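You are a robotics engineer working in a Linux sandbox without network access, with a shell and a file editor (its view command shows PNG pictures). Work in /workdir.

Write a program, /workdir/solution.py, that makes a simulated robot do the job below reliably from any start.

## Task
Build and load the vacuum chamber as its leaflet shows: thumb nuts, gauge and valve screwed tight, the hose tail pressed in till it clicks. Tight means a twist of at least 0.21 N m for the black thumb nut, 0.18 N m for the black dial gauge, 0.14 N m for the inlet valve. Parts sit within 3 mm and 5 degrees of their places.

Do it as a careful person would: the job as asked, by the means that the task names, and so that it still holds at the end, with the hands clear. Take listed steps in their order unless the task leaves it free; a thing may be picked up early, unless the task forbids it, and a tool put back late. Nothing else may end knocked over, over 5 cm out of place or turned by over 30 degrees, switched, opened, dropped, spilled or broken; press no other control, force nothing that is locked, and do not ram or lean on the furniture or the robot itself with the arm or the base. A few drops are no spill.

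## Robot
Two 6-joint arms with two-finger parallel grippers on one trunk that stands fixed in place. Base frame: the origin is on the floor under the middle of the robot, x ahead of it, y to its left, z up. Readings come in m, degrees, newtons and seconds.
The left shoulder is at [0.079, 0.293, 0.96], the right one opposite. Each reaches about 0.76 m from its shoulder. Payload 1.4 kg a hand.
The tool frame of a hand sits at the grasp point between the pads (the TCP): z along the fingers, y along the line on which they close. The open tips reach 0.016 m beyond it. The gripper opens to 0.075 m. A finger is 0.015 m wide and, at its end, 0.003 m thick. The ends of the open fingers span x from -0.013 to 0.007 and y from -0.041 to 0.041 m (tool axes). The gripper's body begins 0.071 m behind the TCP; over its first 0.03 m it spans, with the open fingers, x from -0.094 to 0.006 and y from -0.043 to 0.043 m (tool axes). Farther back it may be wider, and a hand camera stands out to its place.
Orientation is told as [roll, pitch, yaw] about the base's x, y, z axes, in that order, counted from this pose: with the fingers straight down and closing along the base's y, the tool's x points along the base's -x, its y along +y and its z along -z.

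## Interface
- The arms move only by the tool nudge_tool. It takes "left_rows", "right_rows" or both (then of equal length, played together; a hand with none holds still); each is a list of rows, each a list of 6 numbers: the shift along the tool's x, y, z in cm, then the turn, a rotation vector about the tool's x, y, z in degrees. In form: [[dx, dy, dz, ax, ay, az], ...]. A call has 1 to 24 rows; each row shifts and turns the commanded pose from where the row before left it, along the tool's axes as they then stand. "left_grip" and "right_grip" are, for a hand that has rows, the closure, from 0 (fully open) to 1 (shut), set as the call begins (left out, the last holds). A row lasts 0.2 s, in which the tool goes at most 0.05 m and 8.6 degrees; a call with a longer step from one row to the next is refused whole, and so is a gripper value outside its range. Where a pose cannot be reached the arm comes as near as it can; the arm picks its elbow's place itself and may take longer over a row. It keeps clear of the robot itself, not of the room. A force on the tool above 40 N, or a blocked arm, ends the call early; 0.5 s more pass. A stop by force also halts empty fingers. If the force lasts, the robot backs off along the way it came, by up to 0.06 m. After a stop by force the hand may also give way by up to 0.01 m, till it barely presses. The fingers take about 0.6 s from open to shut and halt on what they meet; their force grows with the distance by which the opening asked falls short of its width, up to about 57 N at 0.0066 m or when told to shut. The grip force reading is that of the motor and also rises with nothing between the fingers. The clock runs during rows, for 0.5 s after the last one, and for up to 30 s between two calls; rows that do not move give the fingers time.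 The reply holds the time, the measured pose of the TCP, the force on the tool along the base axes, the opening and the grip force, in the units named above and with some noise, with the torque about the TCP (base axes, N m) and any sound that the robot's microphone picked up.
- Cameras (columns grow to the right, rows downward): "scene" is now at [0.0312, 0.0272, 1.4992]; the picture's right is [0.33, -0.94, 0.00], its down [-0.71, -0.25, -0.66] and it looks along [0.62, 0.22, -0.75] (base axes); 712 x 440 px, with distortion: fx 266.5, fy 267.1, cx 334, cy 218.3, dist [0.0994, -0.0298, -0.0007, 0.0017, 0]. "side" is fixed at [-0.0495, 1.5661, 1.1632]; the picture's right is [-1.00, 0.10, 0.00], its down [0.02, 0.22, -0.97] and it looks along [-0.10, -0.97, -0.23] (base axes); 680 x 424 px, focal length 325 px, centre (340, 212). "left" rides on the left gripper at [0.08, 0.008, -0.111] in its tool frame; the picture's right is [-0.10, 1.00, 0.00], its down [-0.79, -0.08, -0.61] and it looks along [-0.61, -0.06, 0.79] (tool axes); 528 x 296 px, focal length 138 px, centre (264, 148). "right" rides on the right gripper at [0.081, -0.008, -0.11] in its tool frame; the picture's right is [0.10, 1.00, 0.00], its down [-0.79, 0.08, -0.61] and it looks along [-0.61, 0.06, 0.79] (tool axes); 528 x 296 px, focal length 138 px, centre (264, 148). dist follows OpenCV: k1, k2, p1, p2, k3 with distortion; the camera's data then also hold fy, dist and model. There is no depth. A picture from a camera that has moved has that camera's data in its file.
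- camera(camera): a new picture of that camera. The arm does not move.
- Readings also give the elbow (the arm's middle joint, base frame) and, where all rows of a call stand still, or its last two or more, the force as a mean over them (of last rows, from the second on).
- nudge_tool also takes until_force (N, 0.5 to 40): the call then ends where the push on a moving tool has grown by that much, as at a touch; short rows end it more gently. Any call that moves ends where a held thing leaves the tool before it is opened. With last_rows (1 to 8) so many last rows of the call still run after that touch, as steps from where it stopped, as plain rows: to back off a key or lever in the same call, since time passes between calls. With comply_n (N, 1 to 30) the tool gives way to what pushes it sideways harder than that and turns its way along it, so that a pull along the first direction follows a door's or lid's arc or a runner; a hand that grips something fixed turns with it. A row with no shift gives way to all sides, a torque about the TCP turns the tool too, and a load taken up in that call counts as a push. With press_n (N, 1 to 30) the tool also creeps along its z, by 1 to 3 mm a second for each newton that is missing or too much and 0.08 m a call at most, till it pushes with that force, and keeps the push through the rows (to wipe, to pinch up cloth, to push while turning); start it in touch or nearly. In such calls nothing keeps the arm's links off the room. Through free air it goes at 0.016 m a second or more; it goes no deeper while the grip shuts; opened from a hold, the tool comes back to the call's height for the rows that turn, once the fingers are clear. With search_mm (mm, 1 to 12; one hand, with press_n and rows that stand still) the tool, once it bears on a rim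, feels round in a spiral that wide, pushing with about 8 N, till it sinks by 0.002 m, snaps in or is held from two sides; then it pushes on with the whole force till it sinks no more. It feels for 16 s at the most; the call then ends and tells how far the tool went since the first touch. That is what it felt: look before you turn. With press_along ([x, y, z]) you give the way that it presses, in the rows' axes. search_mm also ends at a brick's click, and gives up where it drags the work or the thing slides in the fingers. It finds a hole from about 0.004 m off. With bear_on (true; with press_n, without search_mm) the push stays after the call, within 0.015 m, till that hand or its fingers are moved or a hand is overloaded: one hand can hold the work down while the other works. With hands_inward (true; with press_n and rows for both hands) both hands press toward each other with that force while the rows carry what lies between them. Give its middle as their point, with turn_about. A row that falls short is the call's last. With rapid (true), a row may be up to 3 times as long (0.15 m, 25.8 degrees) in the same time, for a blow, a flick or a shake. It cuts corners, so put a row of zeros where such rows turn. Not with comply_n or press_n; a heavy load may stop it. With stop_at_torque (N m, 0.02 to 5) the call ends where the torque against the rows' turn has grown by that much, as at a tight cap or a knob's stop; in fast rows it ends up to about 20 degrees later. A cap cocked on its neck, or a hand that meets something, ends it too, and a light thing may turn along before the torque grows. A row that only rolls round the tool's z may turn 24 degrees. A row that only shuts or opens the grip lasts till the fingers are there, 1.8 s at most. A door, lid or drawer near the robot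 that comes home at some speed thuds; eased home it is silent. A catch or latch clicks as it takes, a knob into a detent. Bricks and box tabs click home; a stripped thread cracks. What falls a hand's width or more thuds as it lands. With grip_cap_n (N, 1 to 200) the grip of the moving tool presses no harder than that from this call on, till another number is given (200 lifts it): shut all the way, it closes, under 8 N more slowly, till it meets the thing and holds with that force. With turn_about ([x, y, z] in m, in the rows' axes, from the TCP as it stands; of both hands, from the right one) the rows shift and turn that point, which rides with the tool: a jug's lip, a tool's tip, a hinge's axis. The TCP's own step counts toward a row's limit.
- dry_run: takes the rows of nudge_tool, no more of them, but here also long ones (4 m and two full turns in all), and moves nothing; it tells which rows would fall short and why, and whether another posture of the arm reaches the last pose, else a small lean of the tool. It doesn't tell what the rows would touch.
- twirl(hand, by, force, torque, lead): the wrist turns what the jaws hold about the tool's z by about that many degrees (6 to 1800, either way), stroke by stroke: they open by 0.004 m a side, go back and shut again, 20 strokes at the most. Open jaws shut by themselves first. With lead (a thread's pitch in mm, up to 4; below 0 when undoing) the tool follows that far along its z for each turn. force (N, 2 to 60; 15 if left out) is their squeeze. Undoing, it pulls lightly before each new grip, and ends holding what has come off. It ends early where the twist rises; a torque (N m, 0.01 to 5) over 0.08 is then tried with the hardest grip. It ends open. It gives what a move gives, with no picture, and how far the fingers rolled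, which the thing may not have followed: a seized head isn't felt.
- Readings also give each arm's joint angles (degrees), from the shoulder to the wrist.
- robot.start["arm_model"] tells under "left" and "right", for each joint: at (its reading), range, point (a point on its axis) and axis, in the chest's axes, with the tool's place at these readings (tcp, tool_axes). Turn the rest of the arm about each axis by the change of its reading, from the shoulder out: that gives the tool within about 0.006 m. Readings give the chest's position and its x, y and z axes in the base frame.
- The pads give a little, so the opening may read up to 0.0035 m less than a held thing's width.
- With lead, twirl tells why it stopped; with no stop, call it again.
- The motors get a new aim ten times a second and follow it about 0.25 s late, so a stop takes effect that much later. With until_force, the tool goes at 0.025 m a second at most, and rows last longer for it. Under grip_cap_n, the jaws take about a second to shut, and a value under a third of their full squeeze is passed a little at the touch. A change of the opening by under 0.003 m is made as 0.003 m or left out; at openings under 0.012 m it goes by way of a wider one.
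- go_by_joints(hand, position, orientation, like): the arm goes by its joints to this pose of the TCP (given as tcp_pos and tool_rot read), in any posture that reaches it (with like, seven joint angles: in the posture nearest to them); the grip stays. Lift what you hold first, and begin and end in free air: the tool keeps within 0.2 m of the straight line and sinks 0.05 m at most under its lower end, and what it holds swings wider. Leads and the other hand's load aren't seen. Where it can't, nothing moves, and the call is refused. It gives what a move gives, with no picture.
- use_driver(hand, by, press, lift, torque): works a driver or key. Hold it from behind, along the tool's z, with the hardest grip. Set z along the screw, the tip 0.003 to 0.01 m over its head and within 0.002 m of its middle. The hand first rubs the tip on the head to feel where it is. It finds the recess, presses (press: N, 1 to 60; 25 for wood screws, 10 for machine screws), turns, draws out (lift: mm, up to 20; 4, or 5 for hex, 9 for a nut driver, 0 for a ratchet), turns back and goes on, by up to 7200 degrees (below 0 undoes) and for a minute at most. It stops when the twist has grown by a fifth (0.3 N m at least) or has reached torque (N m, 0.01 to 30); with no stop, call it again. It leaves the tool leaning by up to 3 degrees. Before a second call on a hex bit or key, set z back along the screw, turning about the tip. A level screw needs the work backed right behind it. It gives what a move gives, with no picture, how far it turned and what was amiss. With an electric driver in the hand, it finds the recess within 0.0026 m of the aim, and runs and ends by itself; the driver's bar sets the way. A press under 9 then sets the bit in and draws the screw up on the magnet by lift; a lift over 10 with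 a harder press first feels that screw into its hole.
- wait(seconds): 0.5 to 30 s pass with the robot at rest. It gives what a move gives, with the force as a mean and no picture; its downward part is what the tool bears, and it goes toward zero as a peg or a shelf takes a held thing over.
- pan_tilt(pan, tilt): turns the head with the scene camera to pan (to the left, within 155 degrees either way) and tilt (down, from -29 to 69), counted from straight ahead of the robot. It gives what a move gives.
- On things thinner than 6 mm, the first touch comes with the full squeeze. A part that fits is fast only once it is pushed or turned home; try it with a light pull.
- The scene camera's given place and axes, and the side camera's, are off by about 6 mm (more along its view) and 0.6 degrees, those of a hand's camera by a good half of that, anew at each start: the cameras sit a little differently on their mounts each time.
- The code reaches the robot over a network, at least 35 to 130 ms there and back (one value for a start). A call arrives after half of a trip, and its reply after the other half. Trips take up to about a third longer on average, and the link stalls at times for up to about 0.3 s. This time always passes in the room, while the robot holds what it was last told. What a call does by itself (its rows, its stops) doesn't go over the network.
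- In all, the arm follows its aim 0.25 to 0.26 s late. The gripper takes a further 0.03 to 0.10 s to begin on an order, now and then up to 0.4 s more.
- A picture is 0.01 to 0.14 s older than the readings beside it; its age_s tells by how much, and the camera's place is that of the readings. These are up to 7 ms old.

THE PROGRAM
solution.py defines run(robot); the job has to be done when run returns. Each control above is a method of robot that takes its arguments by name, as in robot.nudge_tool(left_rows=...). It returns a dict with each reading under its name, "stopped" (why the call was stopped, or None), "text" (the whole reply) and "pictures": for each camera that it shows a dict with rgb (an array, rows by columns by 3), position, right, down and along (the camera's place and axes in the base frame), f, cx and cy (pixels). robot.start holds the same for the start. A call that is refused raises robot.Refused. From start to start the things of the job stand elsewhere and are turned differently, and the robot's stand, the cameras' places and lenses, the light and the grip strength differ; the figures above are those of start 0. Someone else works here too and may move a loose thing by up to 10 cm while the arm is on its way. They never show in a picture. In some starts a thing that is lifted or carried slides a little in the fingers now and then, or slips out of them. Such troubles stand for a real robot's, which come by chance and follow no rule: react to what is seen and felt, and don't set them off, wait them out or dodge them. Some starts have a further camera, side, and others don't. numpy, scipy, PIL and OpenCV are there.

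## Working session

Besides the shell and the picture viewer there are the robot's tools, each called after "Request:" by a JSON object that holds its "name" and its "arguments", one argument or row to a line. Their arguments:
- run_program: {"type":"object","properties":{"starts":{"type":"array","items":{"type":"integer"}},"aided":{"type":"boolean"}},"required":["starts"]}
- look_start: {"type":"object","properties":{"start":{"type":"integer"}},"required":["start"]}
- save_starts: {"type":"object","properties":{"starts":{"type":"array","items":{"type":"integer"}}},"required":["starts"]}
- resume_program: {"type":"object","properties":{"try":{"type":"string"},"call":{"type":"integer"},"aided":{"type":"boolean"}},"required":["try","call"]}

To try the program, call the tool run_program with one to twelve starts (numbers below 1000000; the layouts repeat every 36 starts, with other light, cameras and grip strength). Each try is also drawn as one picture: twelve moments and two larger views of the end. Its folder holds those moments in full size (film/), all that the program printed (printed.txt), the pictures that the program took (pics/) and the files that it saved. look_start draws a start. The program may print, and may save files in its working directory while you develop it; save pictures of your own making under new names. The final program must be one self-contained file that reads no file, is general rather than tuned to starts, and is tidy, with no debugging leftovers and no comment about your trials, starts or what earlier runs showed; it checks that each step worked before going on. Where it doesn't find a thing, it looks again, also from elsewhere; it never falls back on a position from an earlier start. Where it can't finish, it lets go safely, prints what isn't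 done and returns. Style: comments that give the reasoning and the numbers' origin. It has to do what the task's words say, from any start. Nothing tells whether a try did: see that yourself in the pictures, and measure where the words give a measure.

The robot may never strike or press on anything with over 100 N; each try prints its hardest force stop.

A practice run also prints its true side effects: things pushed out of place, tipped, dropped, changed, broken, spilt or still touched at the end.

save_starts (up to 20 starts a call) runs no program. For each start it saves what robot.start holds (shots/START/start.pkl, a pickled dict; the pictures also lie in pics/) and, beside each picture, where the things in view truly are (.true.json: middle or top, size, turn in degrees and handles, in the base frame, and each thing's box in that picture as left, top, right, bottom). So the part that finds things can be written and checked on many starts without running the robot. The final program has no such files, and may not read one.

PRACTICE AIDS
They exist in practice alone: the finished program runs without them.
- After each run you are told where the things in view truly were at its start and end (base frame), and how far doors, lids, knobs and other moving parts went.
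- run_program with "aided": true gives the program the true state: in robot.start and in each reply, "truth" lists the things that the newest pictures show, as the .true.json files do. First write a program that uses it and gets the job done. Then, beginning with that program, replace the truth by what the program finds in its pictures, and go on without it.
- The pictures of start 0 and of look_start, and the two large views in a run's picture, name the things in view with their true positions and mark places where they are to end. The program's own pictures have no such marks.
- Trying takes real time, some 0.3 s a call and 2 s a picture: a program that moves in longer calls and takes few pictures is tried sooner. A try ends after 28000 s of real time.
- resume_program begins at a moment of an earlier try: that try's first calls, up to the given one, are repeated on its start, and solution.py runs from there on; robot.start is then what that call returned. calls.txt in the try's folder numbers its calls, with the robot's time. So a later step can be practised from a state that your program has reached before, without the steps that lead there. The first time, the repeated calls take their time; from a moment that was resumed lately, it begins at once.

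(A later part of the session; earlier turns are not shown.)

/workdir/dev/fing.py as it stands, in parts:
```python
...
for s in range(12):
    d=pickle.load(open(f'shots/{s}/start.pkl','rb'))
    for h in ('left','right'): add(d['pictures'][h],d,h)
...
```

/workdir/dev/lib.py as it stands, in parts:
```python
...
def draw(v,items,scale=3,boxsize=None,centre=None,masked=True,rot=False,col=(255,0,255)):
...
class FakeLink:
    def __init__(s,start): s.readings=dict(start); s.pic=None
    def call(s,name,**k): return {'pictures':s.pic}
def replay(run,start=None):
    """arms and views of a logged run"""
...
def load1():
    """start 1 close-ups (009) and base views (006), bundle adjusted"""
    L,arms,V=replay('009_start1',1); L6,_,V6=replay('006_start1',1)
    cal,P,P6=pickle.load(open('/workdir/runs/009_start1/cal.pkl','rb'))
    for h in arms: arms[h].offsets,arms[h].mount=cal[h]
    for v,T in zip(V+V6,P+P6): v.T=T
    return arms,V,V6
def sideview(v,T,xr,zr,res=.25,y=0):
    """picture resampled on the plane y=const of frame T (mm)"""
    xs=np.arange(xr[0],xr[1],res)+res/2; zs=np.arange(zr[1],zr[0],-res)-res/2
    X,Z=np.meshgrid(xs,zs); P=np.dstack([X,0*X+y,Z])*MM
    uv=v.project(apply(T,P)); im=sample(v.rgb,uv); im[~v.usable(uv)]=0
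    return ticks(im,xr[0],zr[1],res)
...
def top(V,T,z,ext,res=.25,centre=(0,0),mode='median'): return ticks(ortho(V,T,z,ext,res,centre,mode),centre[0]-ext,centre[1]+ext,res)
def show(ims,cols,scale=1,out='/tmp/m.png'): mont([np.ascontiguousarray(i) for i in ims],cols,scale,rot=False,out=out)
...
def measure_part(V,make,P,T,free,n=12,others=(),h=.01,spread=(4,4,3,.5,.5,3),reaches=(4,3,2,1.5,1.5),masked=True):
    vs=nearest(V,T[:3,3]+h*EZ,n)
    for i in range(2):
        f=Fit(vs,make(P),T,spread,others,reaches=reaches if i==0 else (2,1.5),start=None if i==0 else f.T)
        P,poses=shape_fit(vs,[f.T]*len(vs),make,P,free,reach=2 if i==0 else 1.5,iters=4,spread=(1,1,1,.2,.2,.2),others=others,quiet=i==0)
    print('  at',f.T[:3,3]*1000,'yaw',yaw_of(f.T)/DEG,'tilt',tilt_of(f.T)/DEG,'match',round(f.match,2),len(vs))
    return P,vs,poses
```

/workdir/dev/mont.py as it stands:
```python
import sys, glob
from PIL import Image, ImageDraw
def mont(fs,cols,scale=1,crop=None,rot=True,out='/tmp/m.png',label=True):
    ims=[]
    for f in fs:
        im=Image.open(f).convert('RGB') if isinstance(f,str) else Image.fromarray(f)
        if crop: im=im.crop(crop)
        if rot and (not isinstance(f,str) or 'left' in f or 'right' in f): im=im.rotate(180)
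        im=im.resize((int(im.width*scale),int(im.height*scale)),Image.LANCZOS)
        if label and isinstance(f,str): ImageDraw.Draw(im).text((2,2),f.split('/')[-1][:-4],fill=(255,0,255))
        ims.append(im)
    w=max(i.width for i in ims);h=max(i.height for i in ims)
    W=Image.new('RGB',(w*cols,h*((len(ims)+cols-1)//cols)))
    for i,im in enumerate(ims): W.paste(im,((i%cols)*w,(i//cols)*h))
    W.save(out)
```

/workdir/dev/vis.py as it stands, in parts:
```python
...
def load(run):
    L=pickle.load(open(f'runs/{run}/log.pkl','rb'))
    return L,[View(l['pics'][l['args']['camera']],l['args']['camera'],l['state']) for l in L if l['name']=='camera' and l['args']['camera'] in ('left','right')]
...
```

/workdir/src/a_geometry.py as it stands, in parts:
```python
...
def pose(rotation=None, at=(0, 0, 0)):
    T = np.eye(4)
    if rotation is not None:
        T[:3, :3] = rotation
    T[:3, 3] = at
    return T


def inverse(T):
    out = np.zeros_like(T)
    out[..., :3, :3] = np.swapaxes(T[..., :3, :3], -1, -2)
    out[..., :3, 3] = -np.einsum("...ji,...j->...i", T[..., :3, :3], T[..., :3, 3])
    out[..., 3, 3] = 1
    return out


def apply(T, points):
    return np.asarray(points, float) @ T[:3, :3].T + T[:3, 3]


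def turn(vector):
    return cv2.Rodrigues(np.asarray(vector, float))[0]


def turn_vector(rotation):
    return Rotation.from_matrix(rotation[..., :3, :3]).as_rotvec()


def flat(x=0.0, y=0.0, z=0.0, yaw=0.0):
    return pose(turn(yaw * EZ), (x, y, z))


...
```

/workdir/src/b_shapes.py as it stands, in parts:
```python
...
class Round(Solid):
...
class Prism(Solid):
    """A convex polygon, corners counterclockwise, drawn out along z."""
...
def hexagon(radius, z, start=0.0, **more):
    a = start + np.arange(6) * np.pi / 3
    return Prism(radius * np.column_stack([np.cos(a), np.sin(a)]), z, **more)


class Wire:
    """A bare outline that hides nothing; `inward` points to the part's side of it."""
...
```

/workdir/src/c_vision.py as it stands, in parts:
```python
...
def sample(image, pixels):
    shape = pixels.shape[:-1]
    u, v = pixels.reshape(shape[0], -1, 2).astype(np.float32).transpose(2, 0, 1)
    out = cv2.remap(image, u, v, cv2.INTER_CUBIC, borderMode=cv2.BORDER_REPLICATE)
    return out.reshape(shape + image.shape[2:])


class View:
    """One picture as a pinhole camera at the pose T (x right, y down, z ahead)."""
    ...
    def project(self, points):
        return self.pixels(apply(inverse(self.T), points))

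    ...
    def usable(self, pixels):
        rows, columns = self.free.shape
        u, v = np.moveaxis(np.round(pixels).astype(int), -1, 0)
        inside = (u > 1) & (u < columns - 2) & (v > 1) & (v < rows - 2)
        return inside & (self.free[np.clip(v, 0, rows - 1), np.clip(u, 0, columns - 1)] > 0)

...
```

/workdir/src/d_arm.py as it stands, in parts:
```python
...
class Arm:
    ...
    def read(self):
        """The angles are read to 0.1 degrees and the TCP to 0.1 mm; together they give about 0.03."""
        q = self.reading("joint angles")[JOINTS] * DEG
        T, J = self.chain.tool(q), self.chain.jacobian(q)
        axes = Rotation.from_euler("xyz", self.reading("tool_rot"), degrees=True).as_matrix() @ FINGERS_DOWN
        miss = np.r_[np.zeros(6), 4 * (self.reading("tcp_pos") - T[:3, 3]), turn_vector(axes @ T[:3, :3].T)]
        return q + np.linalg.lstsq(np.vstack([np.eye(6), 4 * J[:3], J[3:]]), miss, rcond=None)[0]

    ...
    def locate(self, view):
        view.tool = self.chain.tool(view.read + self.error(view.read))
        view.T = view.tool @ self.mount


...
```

View /tmp/m.png

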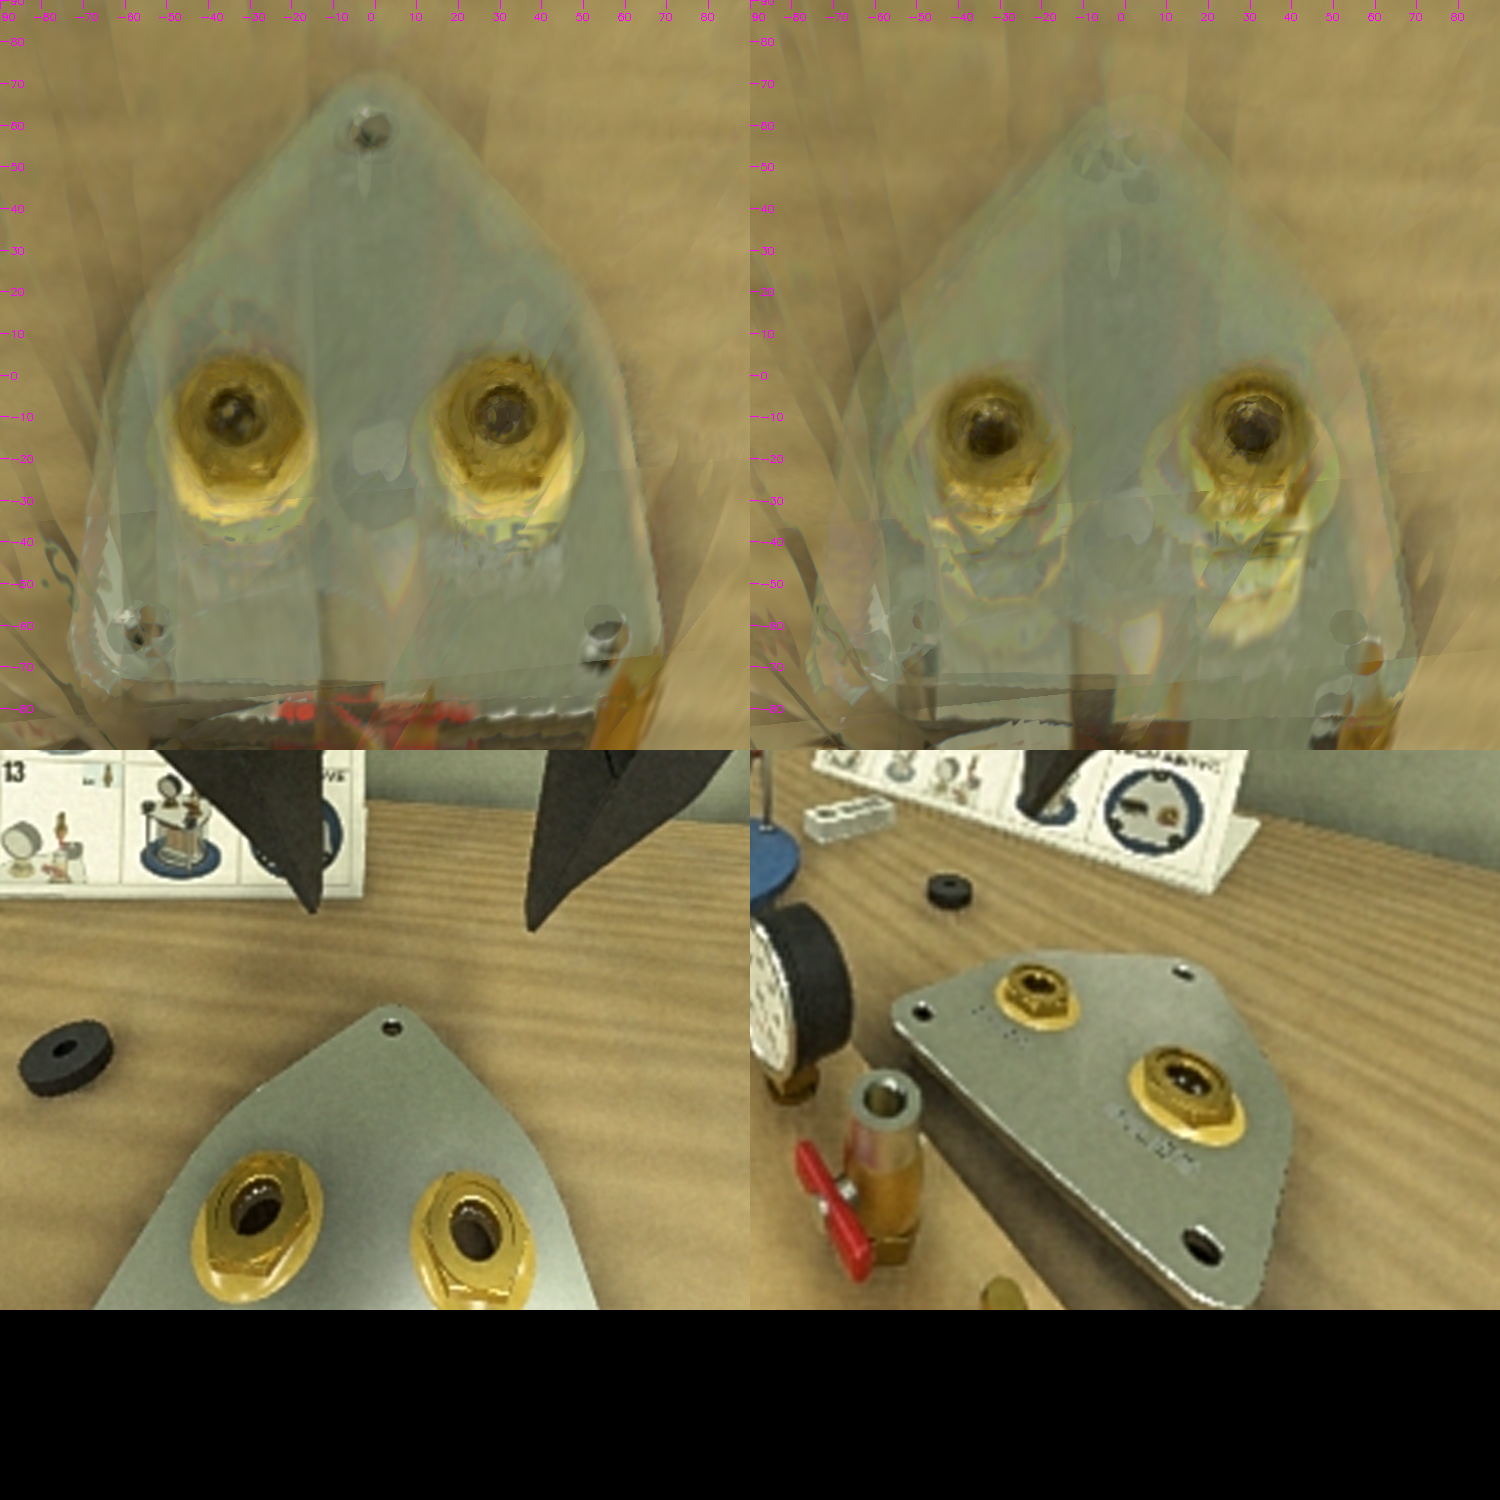

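View /tmp/m2.png

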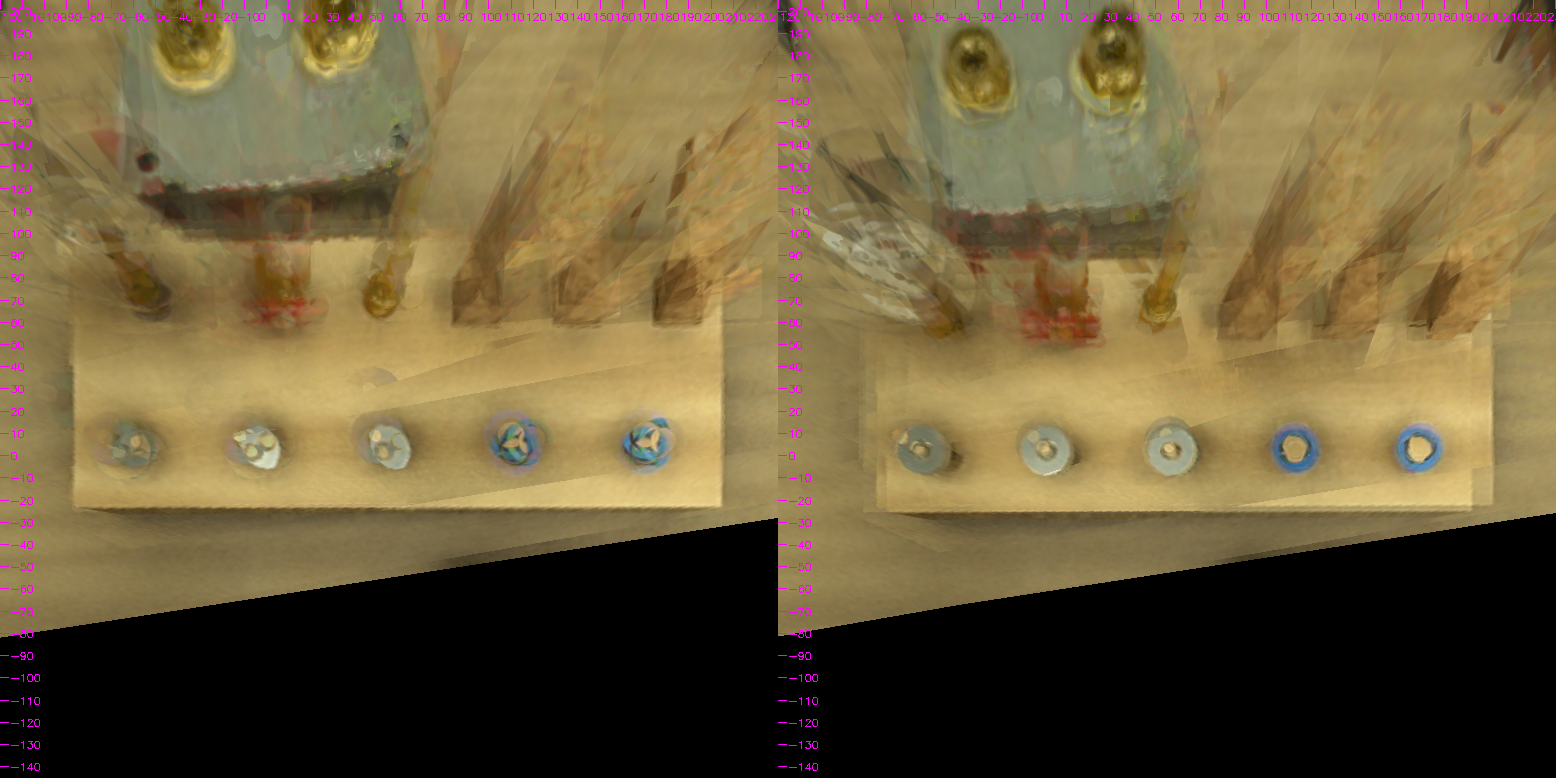

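```bash
cd /workdir; cat > /tmp/b.py <<'E'
exec(open('/workdir/dev/lib.py').read())
from scipy.spatial import ConvexHull
arms,V,V6=load1(); A=V[7:]+V6; ims=[]
RODS=[(0,74),(56.7,-47.6),(-56.7,-47.6)]
def circ(r,at,n): a=np.arange(n)*2*np.pi/n+.05; return np.array(at)+r*np.column_stack([np.cos(a),np.sin(a)])
pts0=np.vstack([circ(63,(0,0),60)]+[circ(14,a,20) for a in RODS]); idx=ConvexHull(pts0).vertices
BR=(0,.6,-1)
def lid(P):
    pts=np.vstack([circ(P['R'],(0,0),60)]+[circ(P['e'],a,20) for a in RODS])[idx]
    m=[Prism(pts,(0,P['h']),edges='t',tone=(0,-.7,.7))]
    m+=[Round(P['r'],(P['h']-.1,P['h']),at=a,edges='t',clear=True,tone=DARK) for a in RODS]
    for s in (1,-1):
        m+=[Round(P['f'],(P['h'],P['h']+.3),at=(s*P['x'],P['y']),edges='t',tone=BR),hexagon(P['hx'],(P['h'],P['H']),at=(s*P['x'],P['y']),start=np.pi/6,edges='t'),
            Round(P['rr'],(P['H']-.1,P['H']),at=(s*P['x'],P['y']),edges='t',clear=True),Round(P['rh'],(P['Hh']-.1,P['Hh']),at=(s*P['x'],P['y']),edges='t',clear=True,tone=DARK)]
    return m
T=flat(.511,-.138,.752,-91*DEG)@flat(0,-.0125,0)
P,vs,ps=measure_part(A,lid,dict(R=63,e=14,h=8,r=4.7,f=18,x=32,y=0,hx=15,H=16,rr=10.6,rh=6.5,Hh=14.5),T,'R e r f x y hx H rr rh Hh'.split(),n=14,spread=(4,4,2,.5,.5,3))
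ims.append(draw(vs[0],[(lid(P),ps[0])],7,(700,400),centre=apply(ps[0],(0,0,.012)),rot=True))
ims.append(top(vs[:1],ps,P['H'],20,.1,centre=(32,0)))
show(ims,2,out='/tmp/m.png')
T=flat(.317,-.122,.74,-95*DEG); ims=[]
for k,xr in ((30,(-85,110)),(29,(-85,110))):
    ims.append(sideview(V[k],T,xr,(5,100),.2,y=72))
show(ims,1,out='/tmp/m2.png')
E
python /tmp/b.py
```

```text
{'R': 63.11, 'e': 14.18, 'r': 4.3, 'f': 18.36, 'x': 31.91, 'y': 0.07, 'hx': 15.0, 'H': 17.35, 'rr': 9.3, 'rh': 6.5, 'Hh': 14.5} rms 0.229
  at [ 499.356 -136.535  749.022] yaw -90.67267941191535 tilt 0.1449790022976658 match 0.76 14
```

View /tmp/m.png

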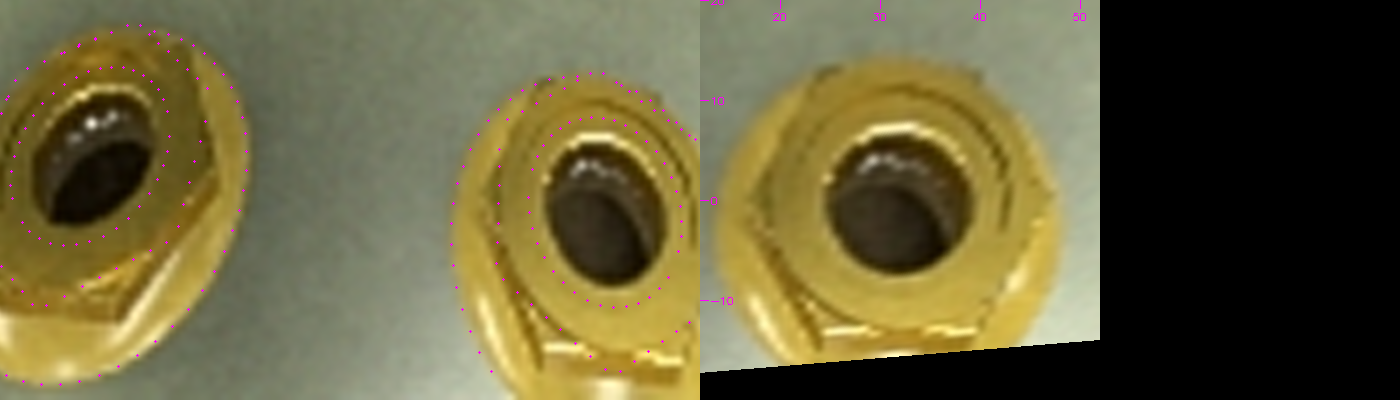

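View /tmp/m2.png

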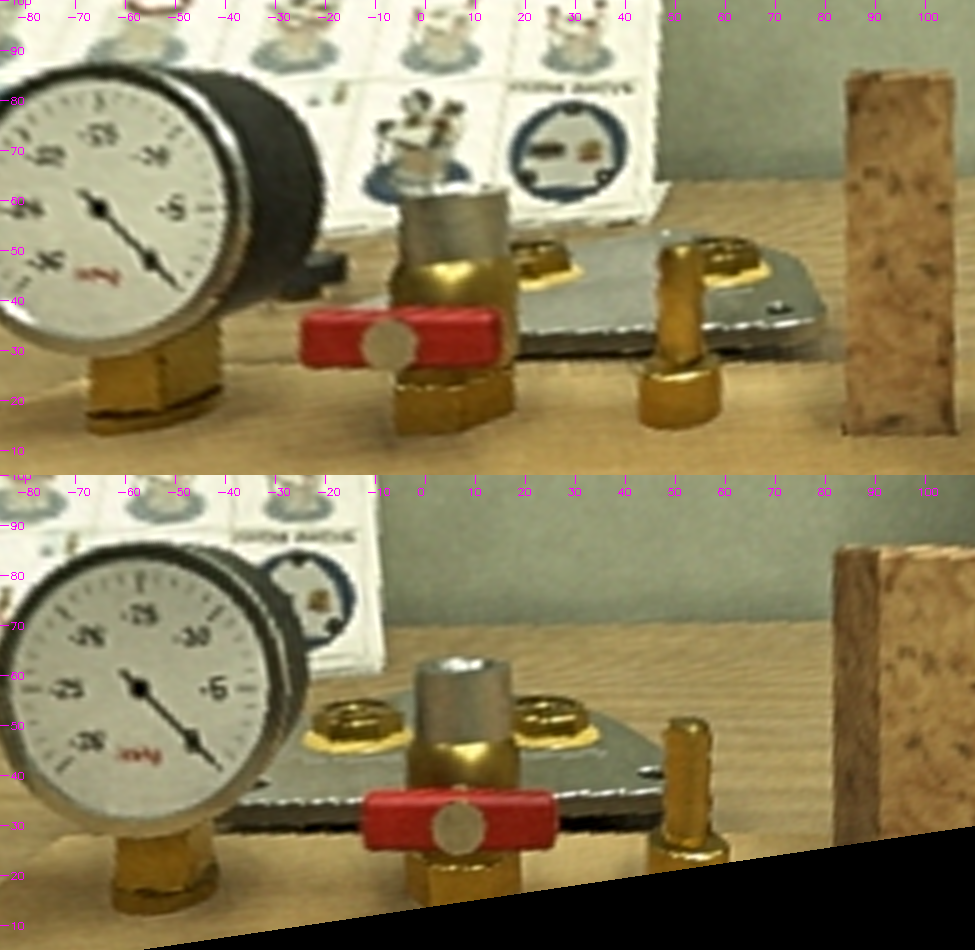

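```bash
cd /workdir; cat > /tmp/b.py <<'E'
exec(open('/workdir/dev/lib.py').read())
arms,V,V6=load1(); A=V[7:]+V6; ims=[]
T=flat(.317,-.122,.74,-95*DEG)@flat(.056,.0025,0)
BLUE=(-.3,-.5,.8); BR=(0,.6,-1)
def tray(P):
    m=[box((P['x0'],P['x1']),(P['y0'],P['y1']),(0,P['h']),edges='tb')]
    for k in (-2,-1,0): m+=[Round(P['wr'],(26,28),at=(k*P['p'],0),edges='tb',tone=(0,-.7,.7)),Round(P['pr'],(28,P['ph']),at=(k*P['p'],0),edges='t',tone=(0,.7,-.7))]
    for k in (1,2): m+=[Round(P['br'],(26,29),at=(k*P['p'],0),edges='tb',tone=BLUE),Round(P['qr'],(29,P['qh']),at=(k*P['p'],0),edges='t',tone=(.6,.5,-.6))]
    for k in range(3): m.append(box((-10,10),(-10,10),(P['h'],P['bh']),at=(P['bx']+k*P['bp'],P['by'])))
    return m
P=dict(x0=-139,x1=149,y0=-26,y1=95,h=16,p=56,wr=11,pr=3,ph=29,br=10,qr=5.5,qh=30,bh=85,bx=40,bp=45,by=68)
P,vs,ps=measure_part(A,tray,P,T,list(P),n=9,spread=(4,4,2,.5,.5,3))
F=Fit(vs,tray(P),T,(4,4,2,.5,.5,3),start=ps[0]); T=F.T; pickle.dump(T,open('/tmp/tray1.pkl','wb'))
vs=[V[k] for k in (23,25,27,28,29,30,31,32,33,34,35)]
RX=turn(np.pi/2*EX)
def lying(r,y,z,**k): return Round(r,(-y[1],-y[0]),frame=pose(RX,(0,0,z*MM)),**k)
def gauge(P): return [lying(P['r'],(P['y0'],P['y1']),P['z']),box((-P['a'],P['a']),(-P['a'],P['a']),(3,P['z']-P['r']+1),edges='s'),Round(P['f'],(0,3),edges='tb')]
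def valve(P): return [hexagon(P['hx'],(0,P['h1']),edges='sb'),Round(P['rb'],(P['h1'],P['h2']),edges='s'),Round(P['rc'],(P['h2'],P['h3']),edges='ts'),Round(P['rh'],(P['h3']-.1,P['h3']),edges='t',clear=True,tone=DARK),box((-P['a'],P['a']),(P['y0'],P['y1']),(P['z0'],P['z1']),tone=(0,1,0))]
def tail(P): return [Round(P['r0'],(0,P['h0']),tone=BR),Round(P['r1'],(P['h0'],P['h1']),edges='ts',tone=BR)]
for mk,P,x in ((gauge,dict(r=26,y0=-11,y1=11,z=41,a=7.5,f=10),-109),(valve,dict(hx=12.5,h1=9,rb=11,h2=32,rc=9.3,h3=46,rh=5,a=17,y0=-22,y1=-17,z0=13,z1=23),-49),(tail,dict(r0=7.5,h0=9,r1=4,h1=35),-5)):
    P,v2,ps=measure_part(vs,mk,P,T@flat(x*MM,.068,.016),list(P),n=11,spread=(4,4,.3,.2,.2,.3))
    print((inverse(T)@np.mean(ps,0))[:3,3]*1000)
    for k in (0,3): ims.append(draw(v2[k],[(mk(P),ps[k])],7,(260,400),rot=True))
show(ims,6)
show([sideview(V[30],T,(-10,130),(10,45),.1,y=0)],1,out='/tmp/m2.png')
E
python /tmp/b.py
```

```text
{'x0': -140.82, 'x1': 147.13, 'y0': -25.95, 'y1': 93.36, 'h': 18.05, 'p': 55.66, 'wr': 10.96, 'pr': 3.28, 'ph': 28.68, 'br': 10.04, 'qr': 5.29, 'qh': 29.2, 'bh': 84.49, 'bx': 37.11, 'bp': 44.5, 'by': 65.14} rms 0.222
  at [ 314.283 -176.684  739.739] yaw -94.93427162696238 tilt 0.1275208162552209 match 0.7 9
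{'r': 25.99, 'y0': -12.3, 'y1': 9.53, 'z': 41.45, 'a': 6.64, 'f': 9.62} rms 0.299
  at [389.423 -77.722 758.265] yaw -94.84377458293106 tilt 0.22580106603747055 match 0.64 11
[-105.398   66.201   18.809]
{'hx': 11.29, 'h1': 9.0, 'rb': 10.92, 'h2': 32.0, 'rc': 9.5, 'h3': 45.55, 'rh': 4.2, 'a': 16.25, 'y0': -20.15, 'y1': -15.2, 'z0': 19.74, 'z1': 25.85} rms 0.323
  at [ 385.34  -135.563  755.352] yaw -94.96590624670876 tilt 0.043488620898099635 match 0.52 9
[-47.835  66.565  15.851]
{'r0': 6.86, 'h0': 9.0, 'r1': 3.96, 'h1': 34.41} rms 0.277
  at [ 381.338 -179.223  755.14 ] yaw -94.9141831484937 tilt 0.16150468901491732 match 0.4 6
[-4.056 66.587 15.821]
```

View /tmp/m.png

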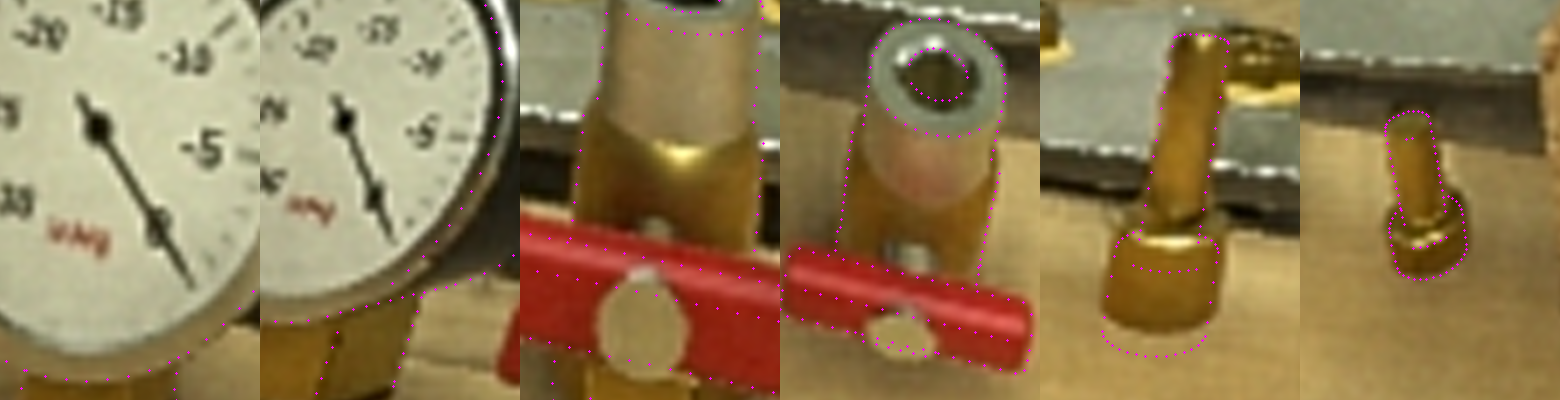

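View /tmp/m2.png

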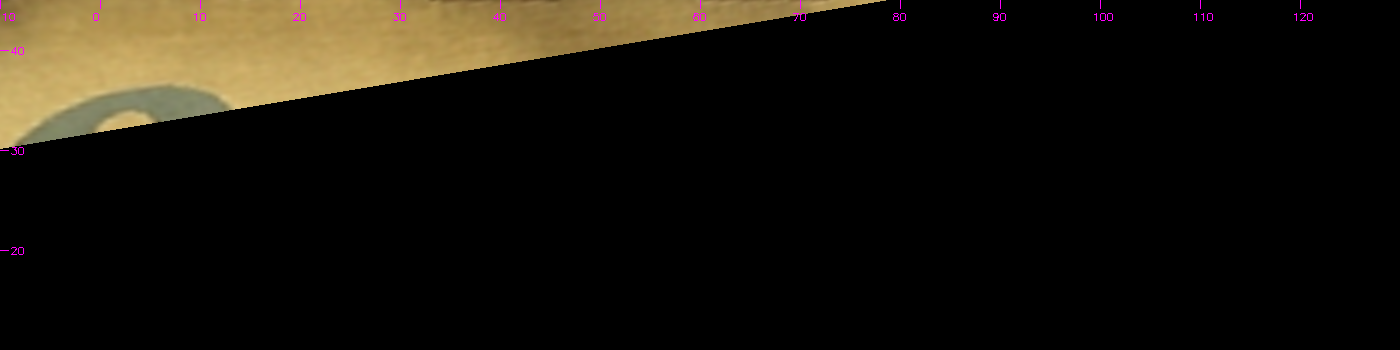

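```bash
cd /workdir
cat > /tmp/b.py <<'E'
exec(open('/workdir/dev/lib.py').read())
L,arms,V=replay('009_start1',1)
cal=pickle.load(open('/workdir/runs/009_start1/cal.pkl','rb'))[0]
for h in arms: arms[h].offsets,arms[h].mount=cal[h]
ims=[]
for v in V[:3]:
    v.arm.locate(v); v.free[:]=1; arms['left'].link.readings.update(v.state); T=arms['left'].tool
    e=apply(inverse(T),v.T[:3,3]); print(e*1000)
    F=T@pose(turn(np.pi*EX))
    if abs(e[1])>abs(e[0]): ims.append(sideview(v,F,(-130,150),(-30,260),.55))
    else: ims.append(sideview(v,F@flat(yaw=np.pi/2),(-140,140),(-30,260),.55,y=0))
show(ims,3)
E
python /tmp/b.py
```

```text
[ -29.507 -252.772  -18.695]
[-257.313  -11.003   16.863]
[ 194.623 -142.515  -54.598]
```

View /tmp/m.png

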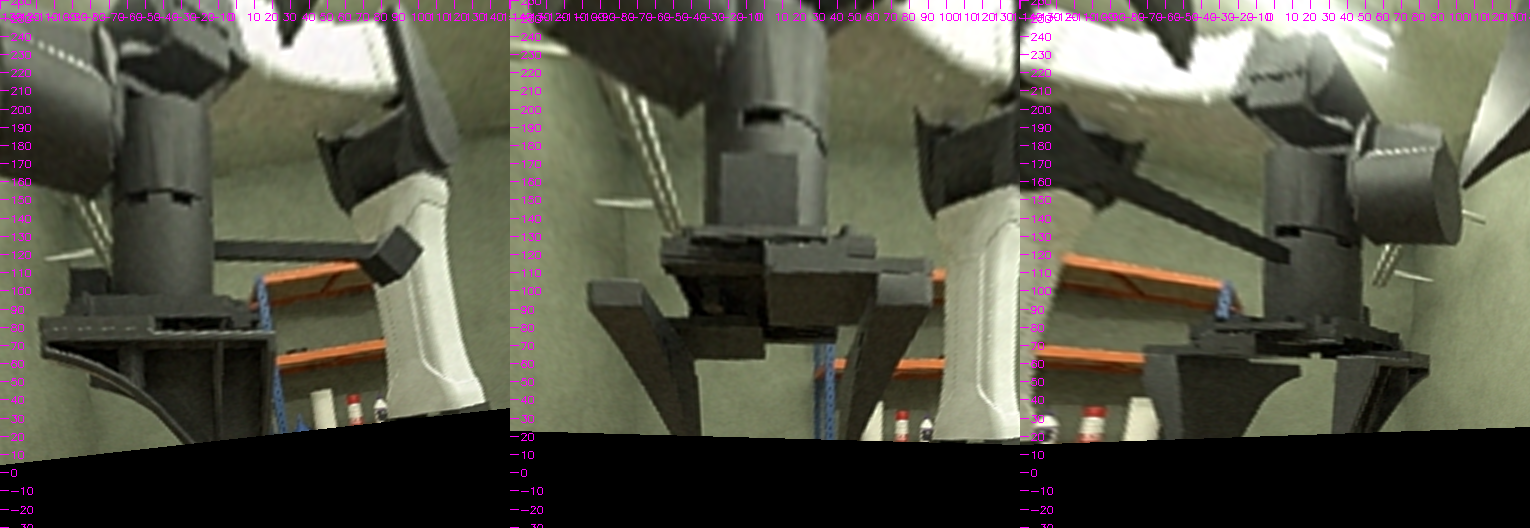

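```bash
cd /workdir; cat > /tmp/b.py <<'E'
exec(open('/workdir/dev/lib.py').read())
ims=[]
for s in range(12):
    st=pickle.load(open(f'shots/{s}/start.pkl','rb')); v=View(st['pictures']['scene'])
    res=2.6; xs=np.arange(860,180,-res); ys=np.arange(620,-420,-res); Y,X=np.meshgrid(ys,xs)
    uv=v.project(np.dstack([X,Y,0*X+745])*MM); im=sample(v.rgb,uv); im[~v.usable(uv)]=0; im=np.ascontiguousarray(im)
    for y in (300,-300):
        for r,c in ((450,(255,255,0)),(620,(255,0,255))): cv2.circle(im,(int((620-y)/res),int((860-60)/res)),int(r/res),c,1)
    cv2.putText(im,str(s),(4,16),0,.6,(255,0,0),2); ims.append(im)
show(ims,4)
E
python /tmp/b.py
```

```text
(no output)
```

View /tmp/m.png

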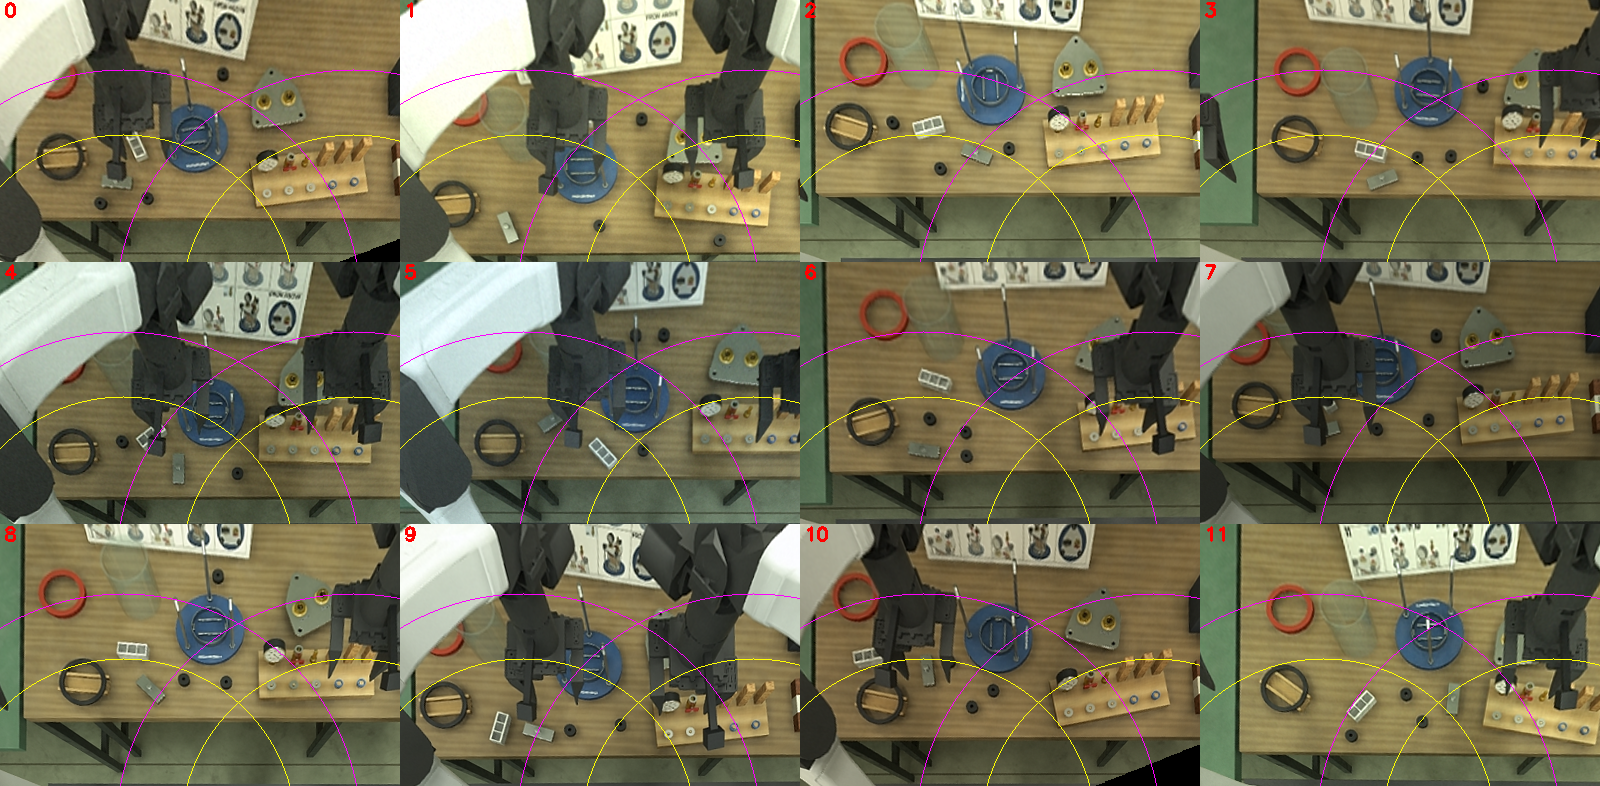

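```bash
cd /workdir; df -h . | tail -1; ls runs/009_start1/pics | head -12; head -12 runs/009_start1/calls.txt | cut -c1-200; cat runs/009_start1/pics/0*5_*.json | head -c 900; python - <<'E'
import pickle,glob,numpy as np
from PIL import Image
L=pickle.load(open('runs/009_start1/log.pkl','rb'))
c=[l for l in L if l['name']=='camera']
fs=sorted(glob.glob('runs/009_start1/pics/*.png'))
print(len(c),len(fs),fs[:7])
p=c[-1]['pics']['scene']; print({k:v for k,v in p.items() if k!='rgb'}, (np.array(Image.open(fs[-1]).convert('RGB'))==p['rgb']).all())
print({k:v for k,v in L[10]['state'].items() if k not in('arm_model',)})
E
```

```text
/dev/vda        252G  1.6G   80G   2% /
000_left.json
000_left.png
000_right.json
000_right.png
000_scene.json
000_scene.png
000_side.json
000_side.png
008_right.json
008_right.png
014_right.json
014_right.png
1 1.4 s go_by_joints
2 2.5 s wait
3 3.4 s go_by_joints
4 4.4 s wait
5 6.1 s go_by_joints
6 7.1 s wait
7 7.2 s camera
8 8.4 s go_by_joints
9 9.5 s wait
10 10.2 s go_by_joints
11 11.3 s wait
12 11.3 s camera
{"position": [0.4049, 0.2913, 0.9726], "right": [0.9921, 0.1012, 0.0742], "down": [-0.0393, -0.3099, 0.95], "along": [0.1192, -0.9454, -0.3035], "f": 137.8, "cx": 264.0, "cy": 148.0, "age_s": 0.051}{"position": [0.4, 0.3391, 0.953], "right": [0.1001, 0.9938, 0.0503], "down": [0.2505, -0.0741, 0.9653], "along": [0.963, -0.0839, -0.2563], "f": 137.8, "cx": 264.0, "cy": 148.0, "age_s": 0.021}{"position": [0.4006, 0.4786, 0.9493], "right": [0.1087, 0.9939, 0.0194], "down": [0.4648, -0.0681, 0.8828], "along": [0.8787, -0.0869, -0.4693], "f": 137.8, "cx": 264.0, "cy": 148.0, "age_s": 0.027}{"position": [0.198, 0.4984, 0.8269], "right": [0.0486, 0.996, 0.0755], "down": [-0.1074, -0.0699, 0.9917], "along": [0.993, -0.0564, 0.1036], "f": 137.8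, "cx": 264.0, "cy": 148.0, "age_s": 0.037}{"position": [0.4377, -0.1492, 0.9105], "right": [-0.0772, 0.996, -0.0451], "down": [0.4197, 0.0735, 0.9047], "al37 41 ['runs/009_start1/pics/000_left.png', 'runs/009_start1/pics/000_right.png', 'runs/009_start1/pics/000_scene.png', 'runs/009_start1/pics/000_side.png', 'runs/009_start1/pics/008_right.png', 'runs/009_start1/pics/014_right.png', 'runs/009_start1/pics/019_right.png']
{'position': array([0.0202, 0.0116, 1.4823]), 'right': array([ 0.1728, -0.985 ,  0.    ]), 'down': array([-0.8683, -0.1523, -0.4721]), 'along': array([ 0.465 ,  0.0816, -0.8815]), 'f': 347.8, 'cx': 334.0, 'cy': 218.3, 'fy': 348.6, 'dist': array([ 0.0994, -0.0298, -0.0007,  0.0017,  0.    ]), 'model': 'radial', 'age_s': 0.04} True
{'stopped': None, 'text': 'clock: 11.3\nleft_tcp_pos: [0.2731, 0.1233, 0.9815]\nleft_tool_rot: [0.2, -9.1, -83.9]\nleft_contact_force: [1.7, -1.0, 1.4]\nleft_mean force: [1.54, -0.72, 1.05]\nleft_moment: [0.06, -0.01, 0.0]\nleft_opening: 0.075\nleft_finger_force: 0.0\nleft_joint angles: [42.2, 1.7, 0.0, 101.6, 69.8, 84.2, -41.4]\nleft_elbow: [0.0809, 0.2809, 1.2241]\nright_tcp_pos: [0.2747, -0.0366, 1.1058]\nright_tool_rot: [-175.3, -79.6, -95.7]\nright_contact_force: [0.5, 1.4, 1.9]\nright_mean force: [0.32, -0.04, 1.65]\nright_moment: [0.04, 0.07, -0.02]\nright_opening: 0.075\nright_finger_force: 0.1\nright_joint angles: [23.5, -17.1, 0.0, 150.0, -66.7, 26.4, 20.7]\nright_elbow: [0.0072, -0.3231, 1.2118]\nchest position: [-0.0, -0.0001, 0.9599]\nchest axes: [[1.0, 0.0, 0.0], [0.0, 1.0, 0.0], [0.0, 0.0, 1.0]]\nhead pan, tilt: [10.0, 61.8]', 'clock': 11.3, 'left_tcp_pos': [0.2731, 0.1233, 0.9815], 'left_tool_rot': [0.2, -9.1, -83.9], 'left_contact_force': [1.7, -1.0, 1.4], 'left_moment': [0.06, -0.01, 0.0], 'left_opening': 0.075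, 'left_finger_force': 0.0, 'left_joint angles': [42.2, 1.7, 0.0, 101.6, 69.8, 84.2, -41.4], 'left_elbow': [0.0809, 0.2809, 1.2241], 'right_tcp_pos': [0.2747, -0.0366, 1.1058], 'right_tool_rot': [-175.3, -79.6, -95.7], 'right_contact_force': [0.5, 1.4, 1.9], 'right_moment': [0.04, 0.07, -0.02], 'right_opening': 0.075, 'right_finger_force': 0.1, 'right_joint angles': [23.5, -17.1, 0.0, 150.0, -66.7, 26.4, 20.7], 'right_elbow': [0.0072, -0.3231, 1.2118], 'chest position': [-0.0, -0.0001, 0.9599], 'chest axes': [[1.0, 0.0, 0.0], [0.0, 1.0, 0.0], [0.0, 0.0, 1.0]], 'head pan, tilt': [10.0, 61.8], 'left_mean force': [1.54, -0.72, 1.05], 'right_mean force': [0.32, -0.04, 1.65], 'taken': ''}
```

```bash
cd /workdir; cat > /tmp/b.py <<'E'
exec(open('/workdir/dev/lib.py').read())
L,arms,V=replay('009_start1',1)
a=arms['left']; vs=V[3:7]; print([v.opening for v in vs])
given=a.mount
for v in vs: v.T=given
def make(P,v):
    w=[];pad=v.opening/MM/2+P['g']
    for side in (1,-1):
        if v.opening>.02: w.append(Wire([(x,side*pad,z) for z,x,_ in FINGER[:6]],(0,side,0),DARK))
        w.append(Wire([(FINGER_FRONT,side*(pad+t+P['t']),z) for z,_,t in FINGER[:6]],(0,-side,0),DARK))
        w.append(Wire([(FINGER_FRONT,side*(pad+y),FINGER_END) for y in (0.3,1.5)],-EZ,DARK))
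    return w
for v in vs:
    f=Fit([v],make(dict(g=0,t=0),v),np.eye(4),(4,4,4,.2,.2,.2),reaches=(5,5,4,3,2,1.5,1.5),start=pose(at=(.002,-.002,-.003)),masked=False); print(f.T[:3,3]*1000,turn_vector(f.T)/DEG,f.match)
# tip pixel positions: gap between inner edges at the tip
ims=[draw(v,[(make(dict(g=0,t=0),v),f.T)],8,(780,330),centre=(0,0,.005),masked=False,rot=True) for v in vs]
show(ims,2)
E
python /tmp/b.py
```

```text
[0.05, 0.026, 0.0, 0.0747]
[ 2.938 -1.736 -4.873] [ 0.181 -0.037 -0.043] 0.9906474962373966
[ 4.726 -1.511 -7.768] [ 0.181 -0.069  0.015] 0.8556749939678464
[ 1.047 -1.96  -2.29 ] [ 0.097  0.101 -0.025] 1.0
[ 2.152 -1.891 -3.662] [ 0.27   0.042 -0.184] 0.9591175626430275
```

View /tmp/m.png

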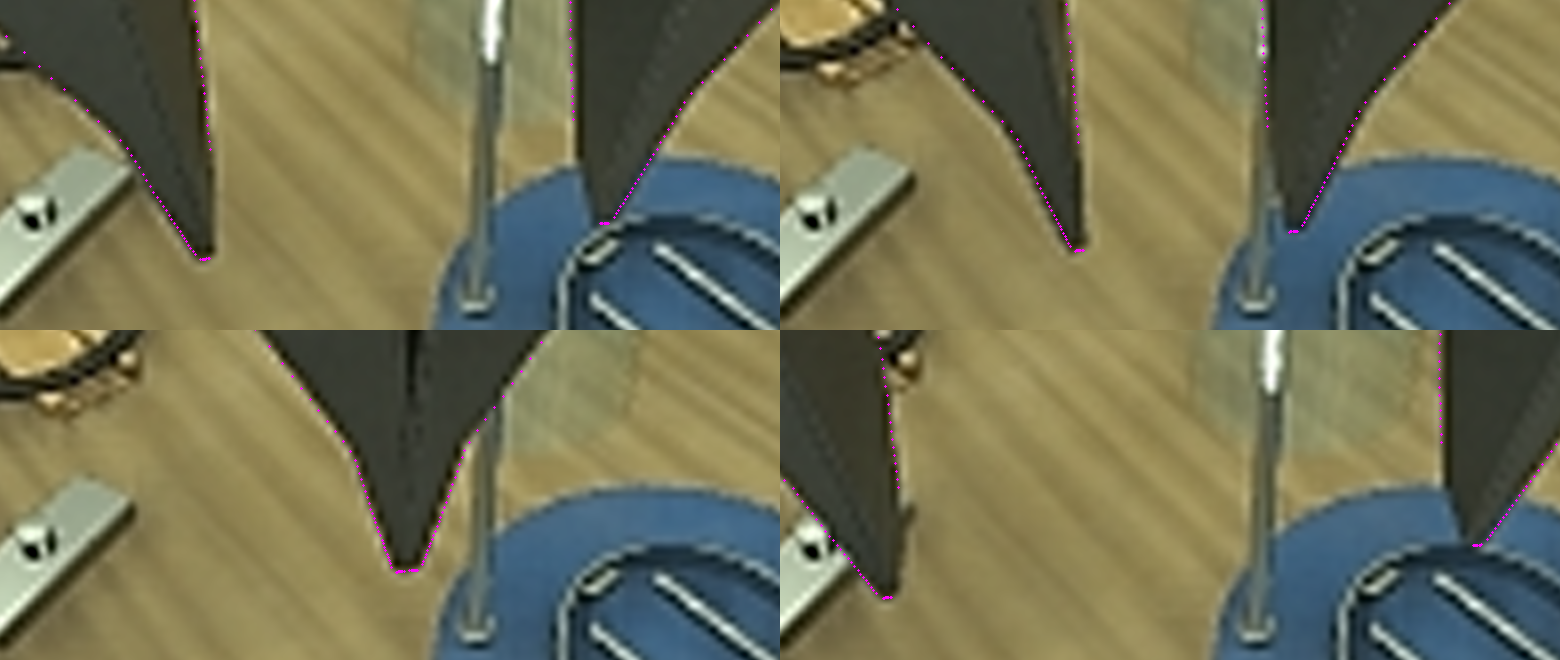

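```bash
cd /workdir; python - <<'E'
s=open('/tmp/b.py').read()
s=s[:s.index('for v in vs:\n    f=Fit')]+'''
for g in (.5,.7,.9,1.1):
  print(g,end=' ')
  for v in (vs[3],vs[0],vs[1]):
    f=Fit([v],make(dict(g=g,t=0),v),np.eye(4),(8,8,8,.1,.1,.1),reaches=(5,5,4,3,2,1.5,1.5),start=pose(at=(0,-.002,0)),masked=False); print(f.T[:3,3]*1000,round(f.match,2),end=' ')
  print()
'''
open('/tmp/b.py','w').write(s)
E
python /tmp/b.py
```

```text
[0.05, 0.026, 0.0, 0.0747]
0.5 [ 1.117 -1.922 -1.812] 0.93 [ 1.514 -1.872 -2.549] 0.99 [ 2.399 -1.765 -4.085] 0.84 
0.7 [ 0.71  -1.98  -1.112] 0.93 [ 0.913 -1.944 -1.553] 1.0 [ 1.379 -1.896 -2.428] 0.84 
0.9 [ 0.295 -2.039 -0.399] 0.93 [ 0.274 -2.032 -0.493] 1.0 [ 0.256 -2.028 -0.572] 0.83 
1.1 [-0.119 -2.098  0.311] 0.93 [-0.339 -2.108  0.532] 0.98 [-0.912 -2.172  1.356] 0.83 
```

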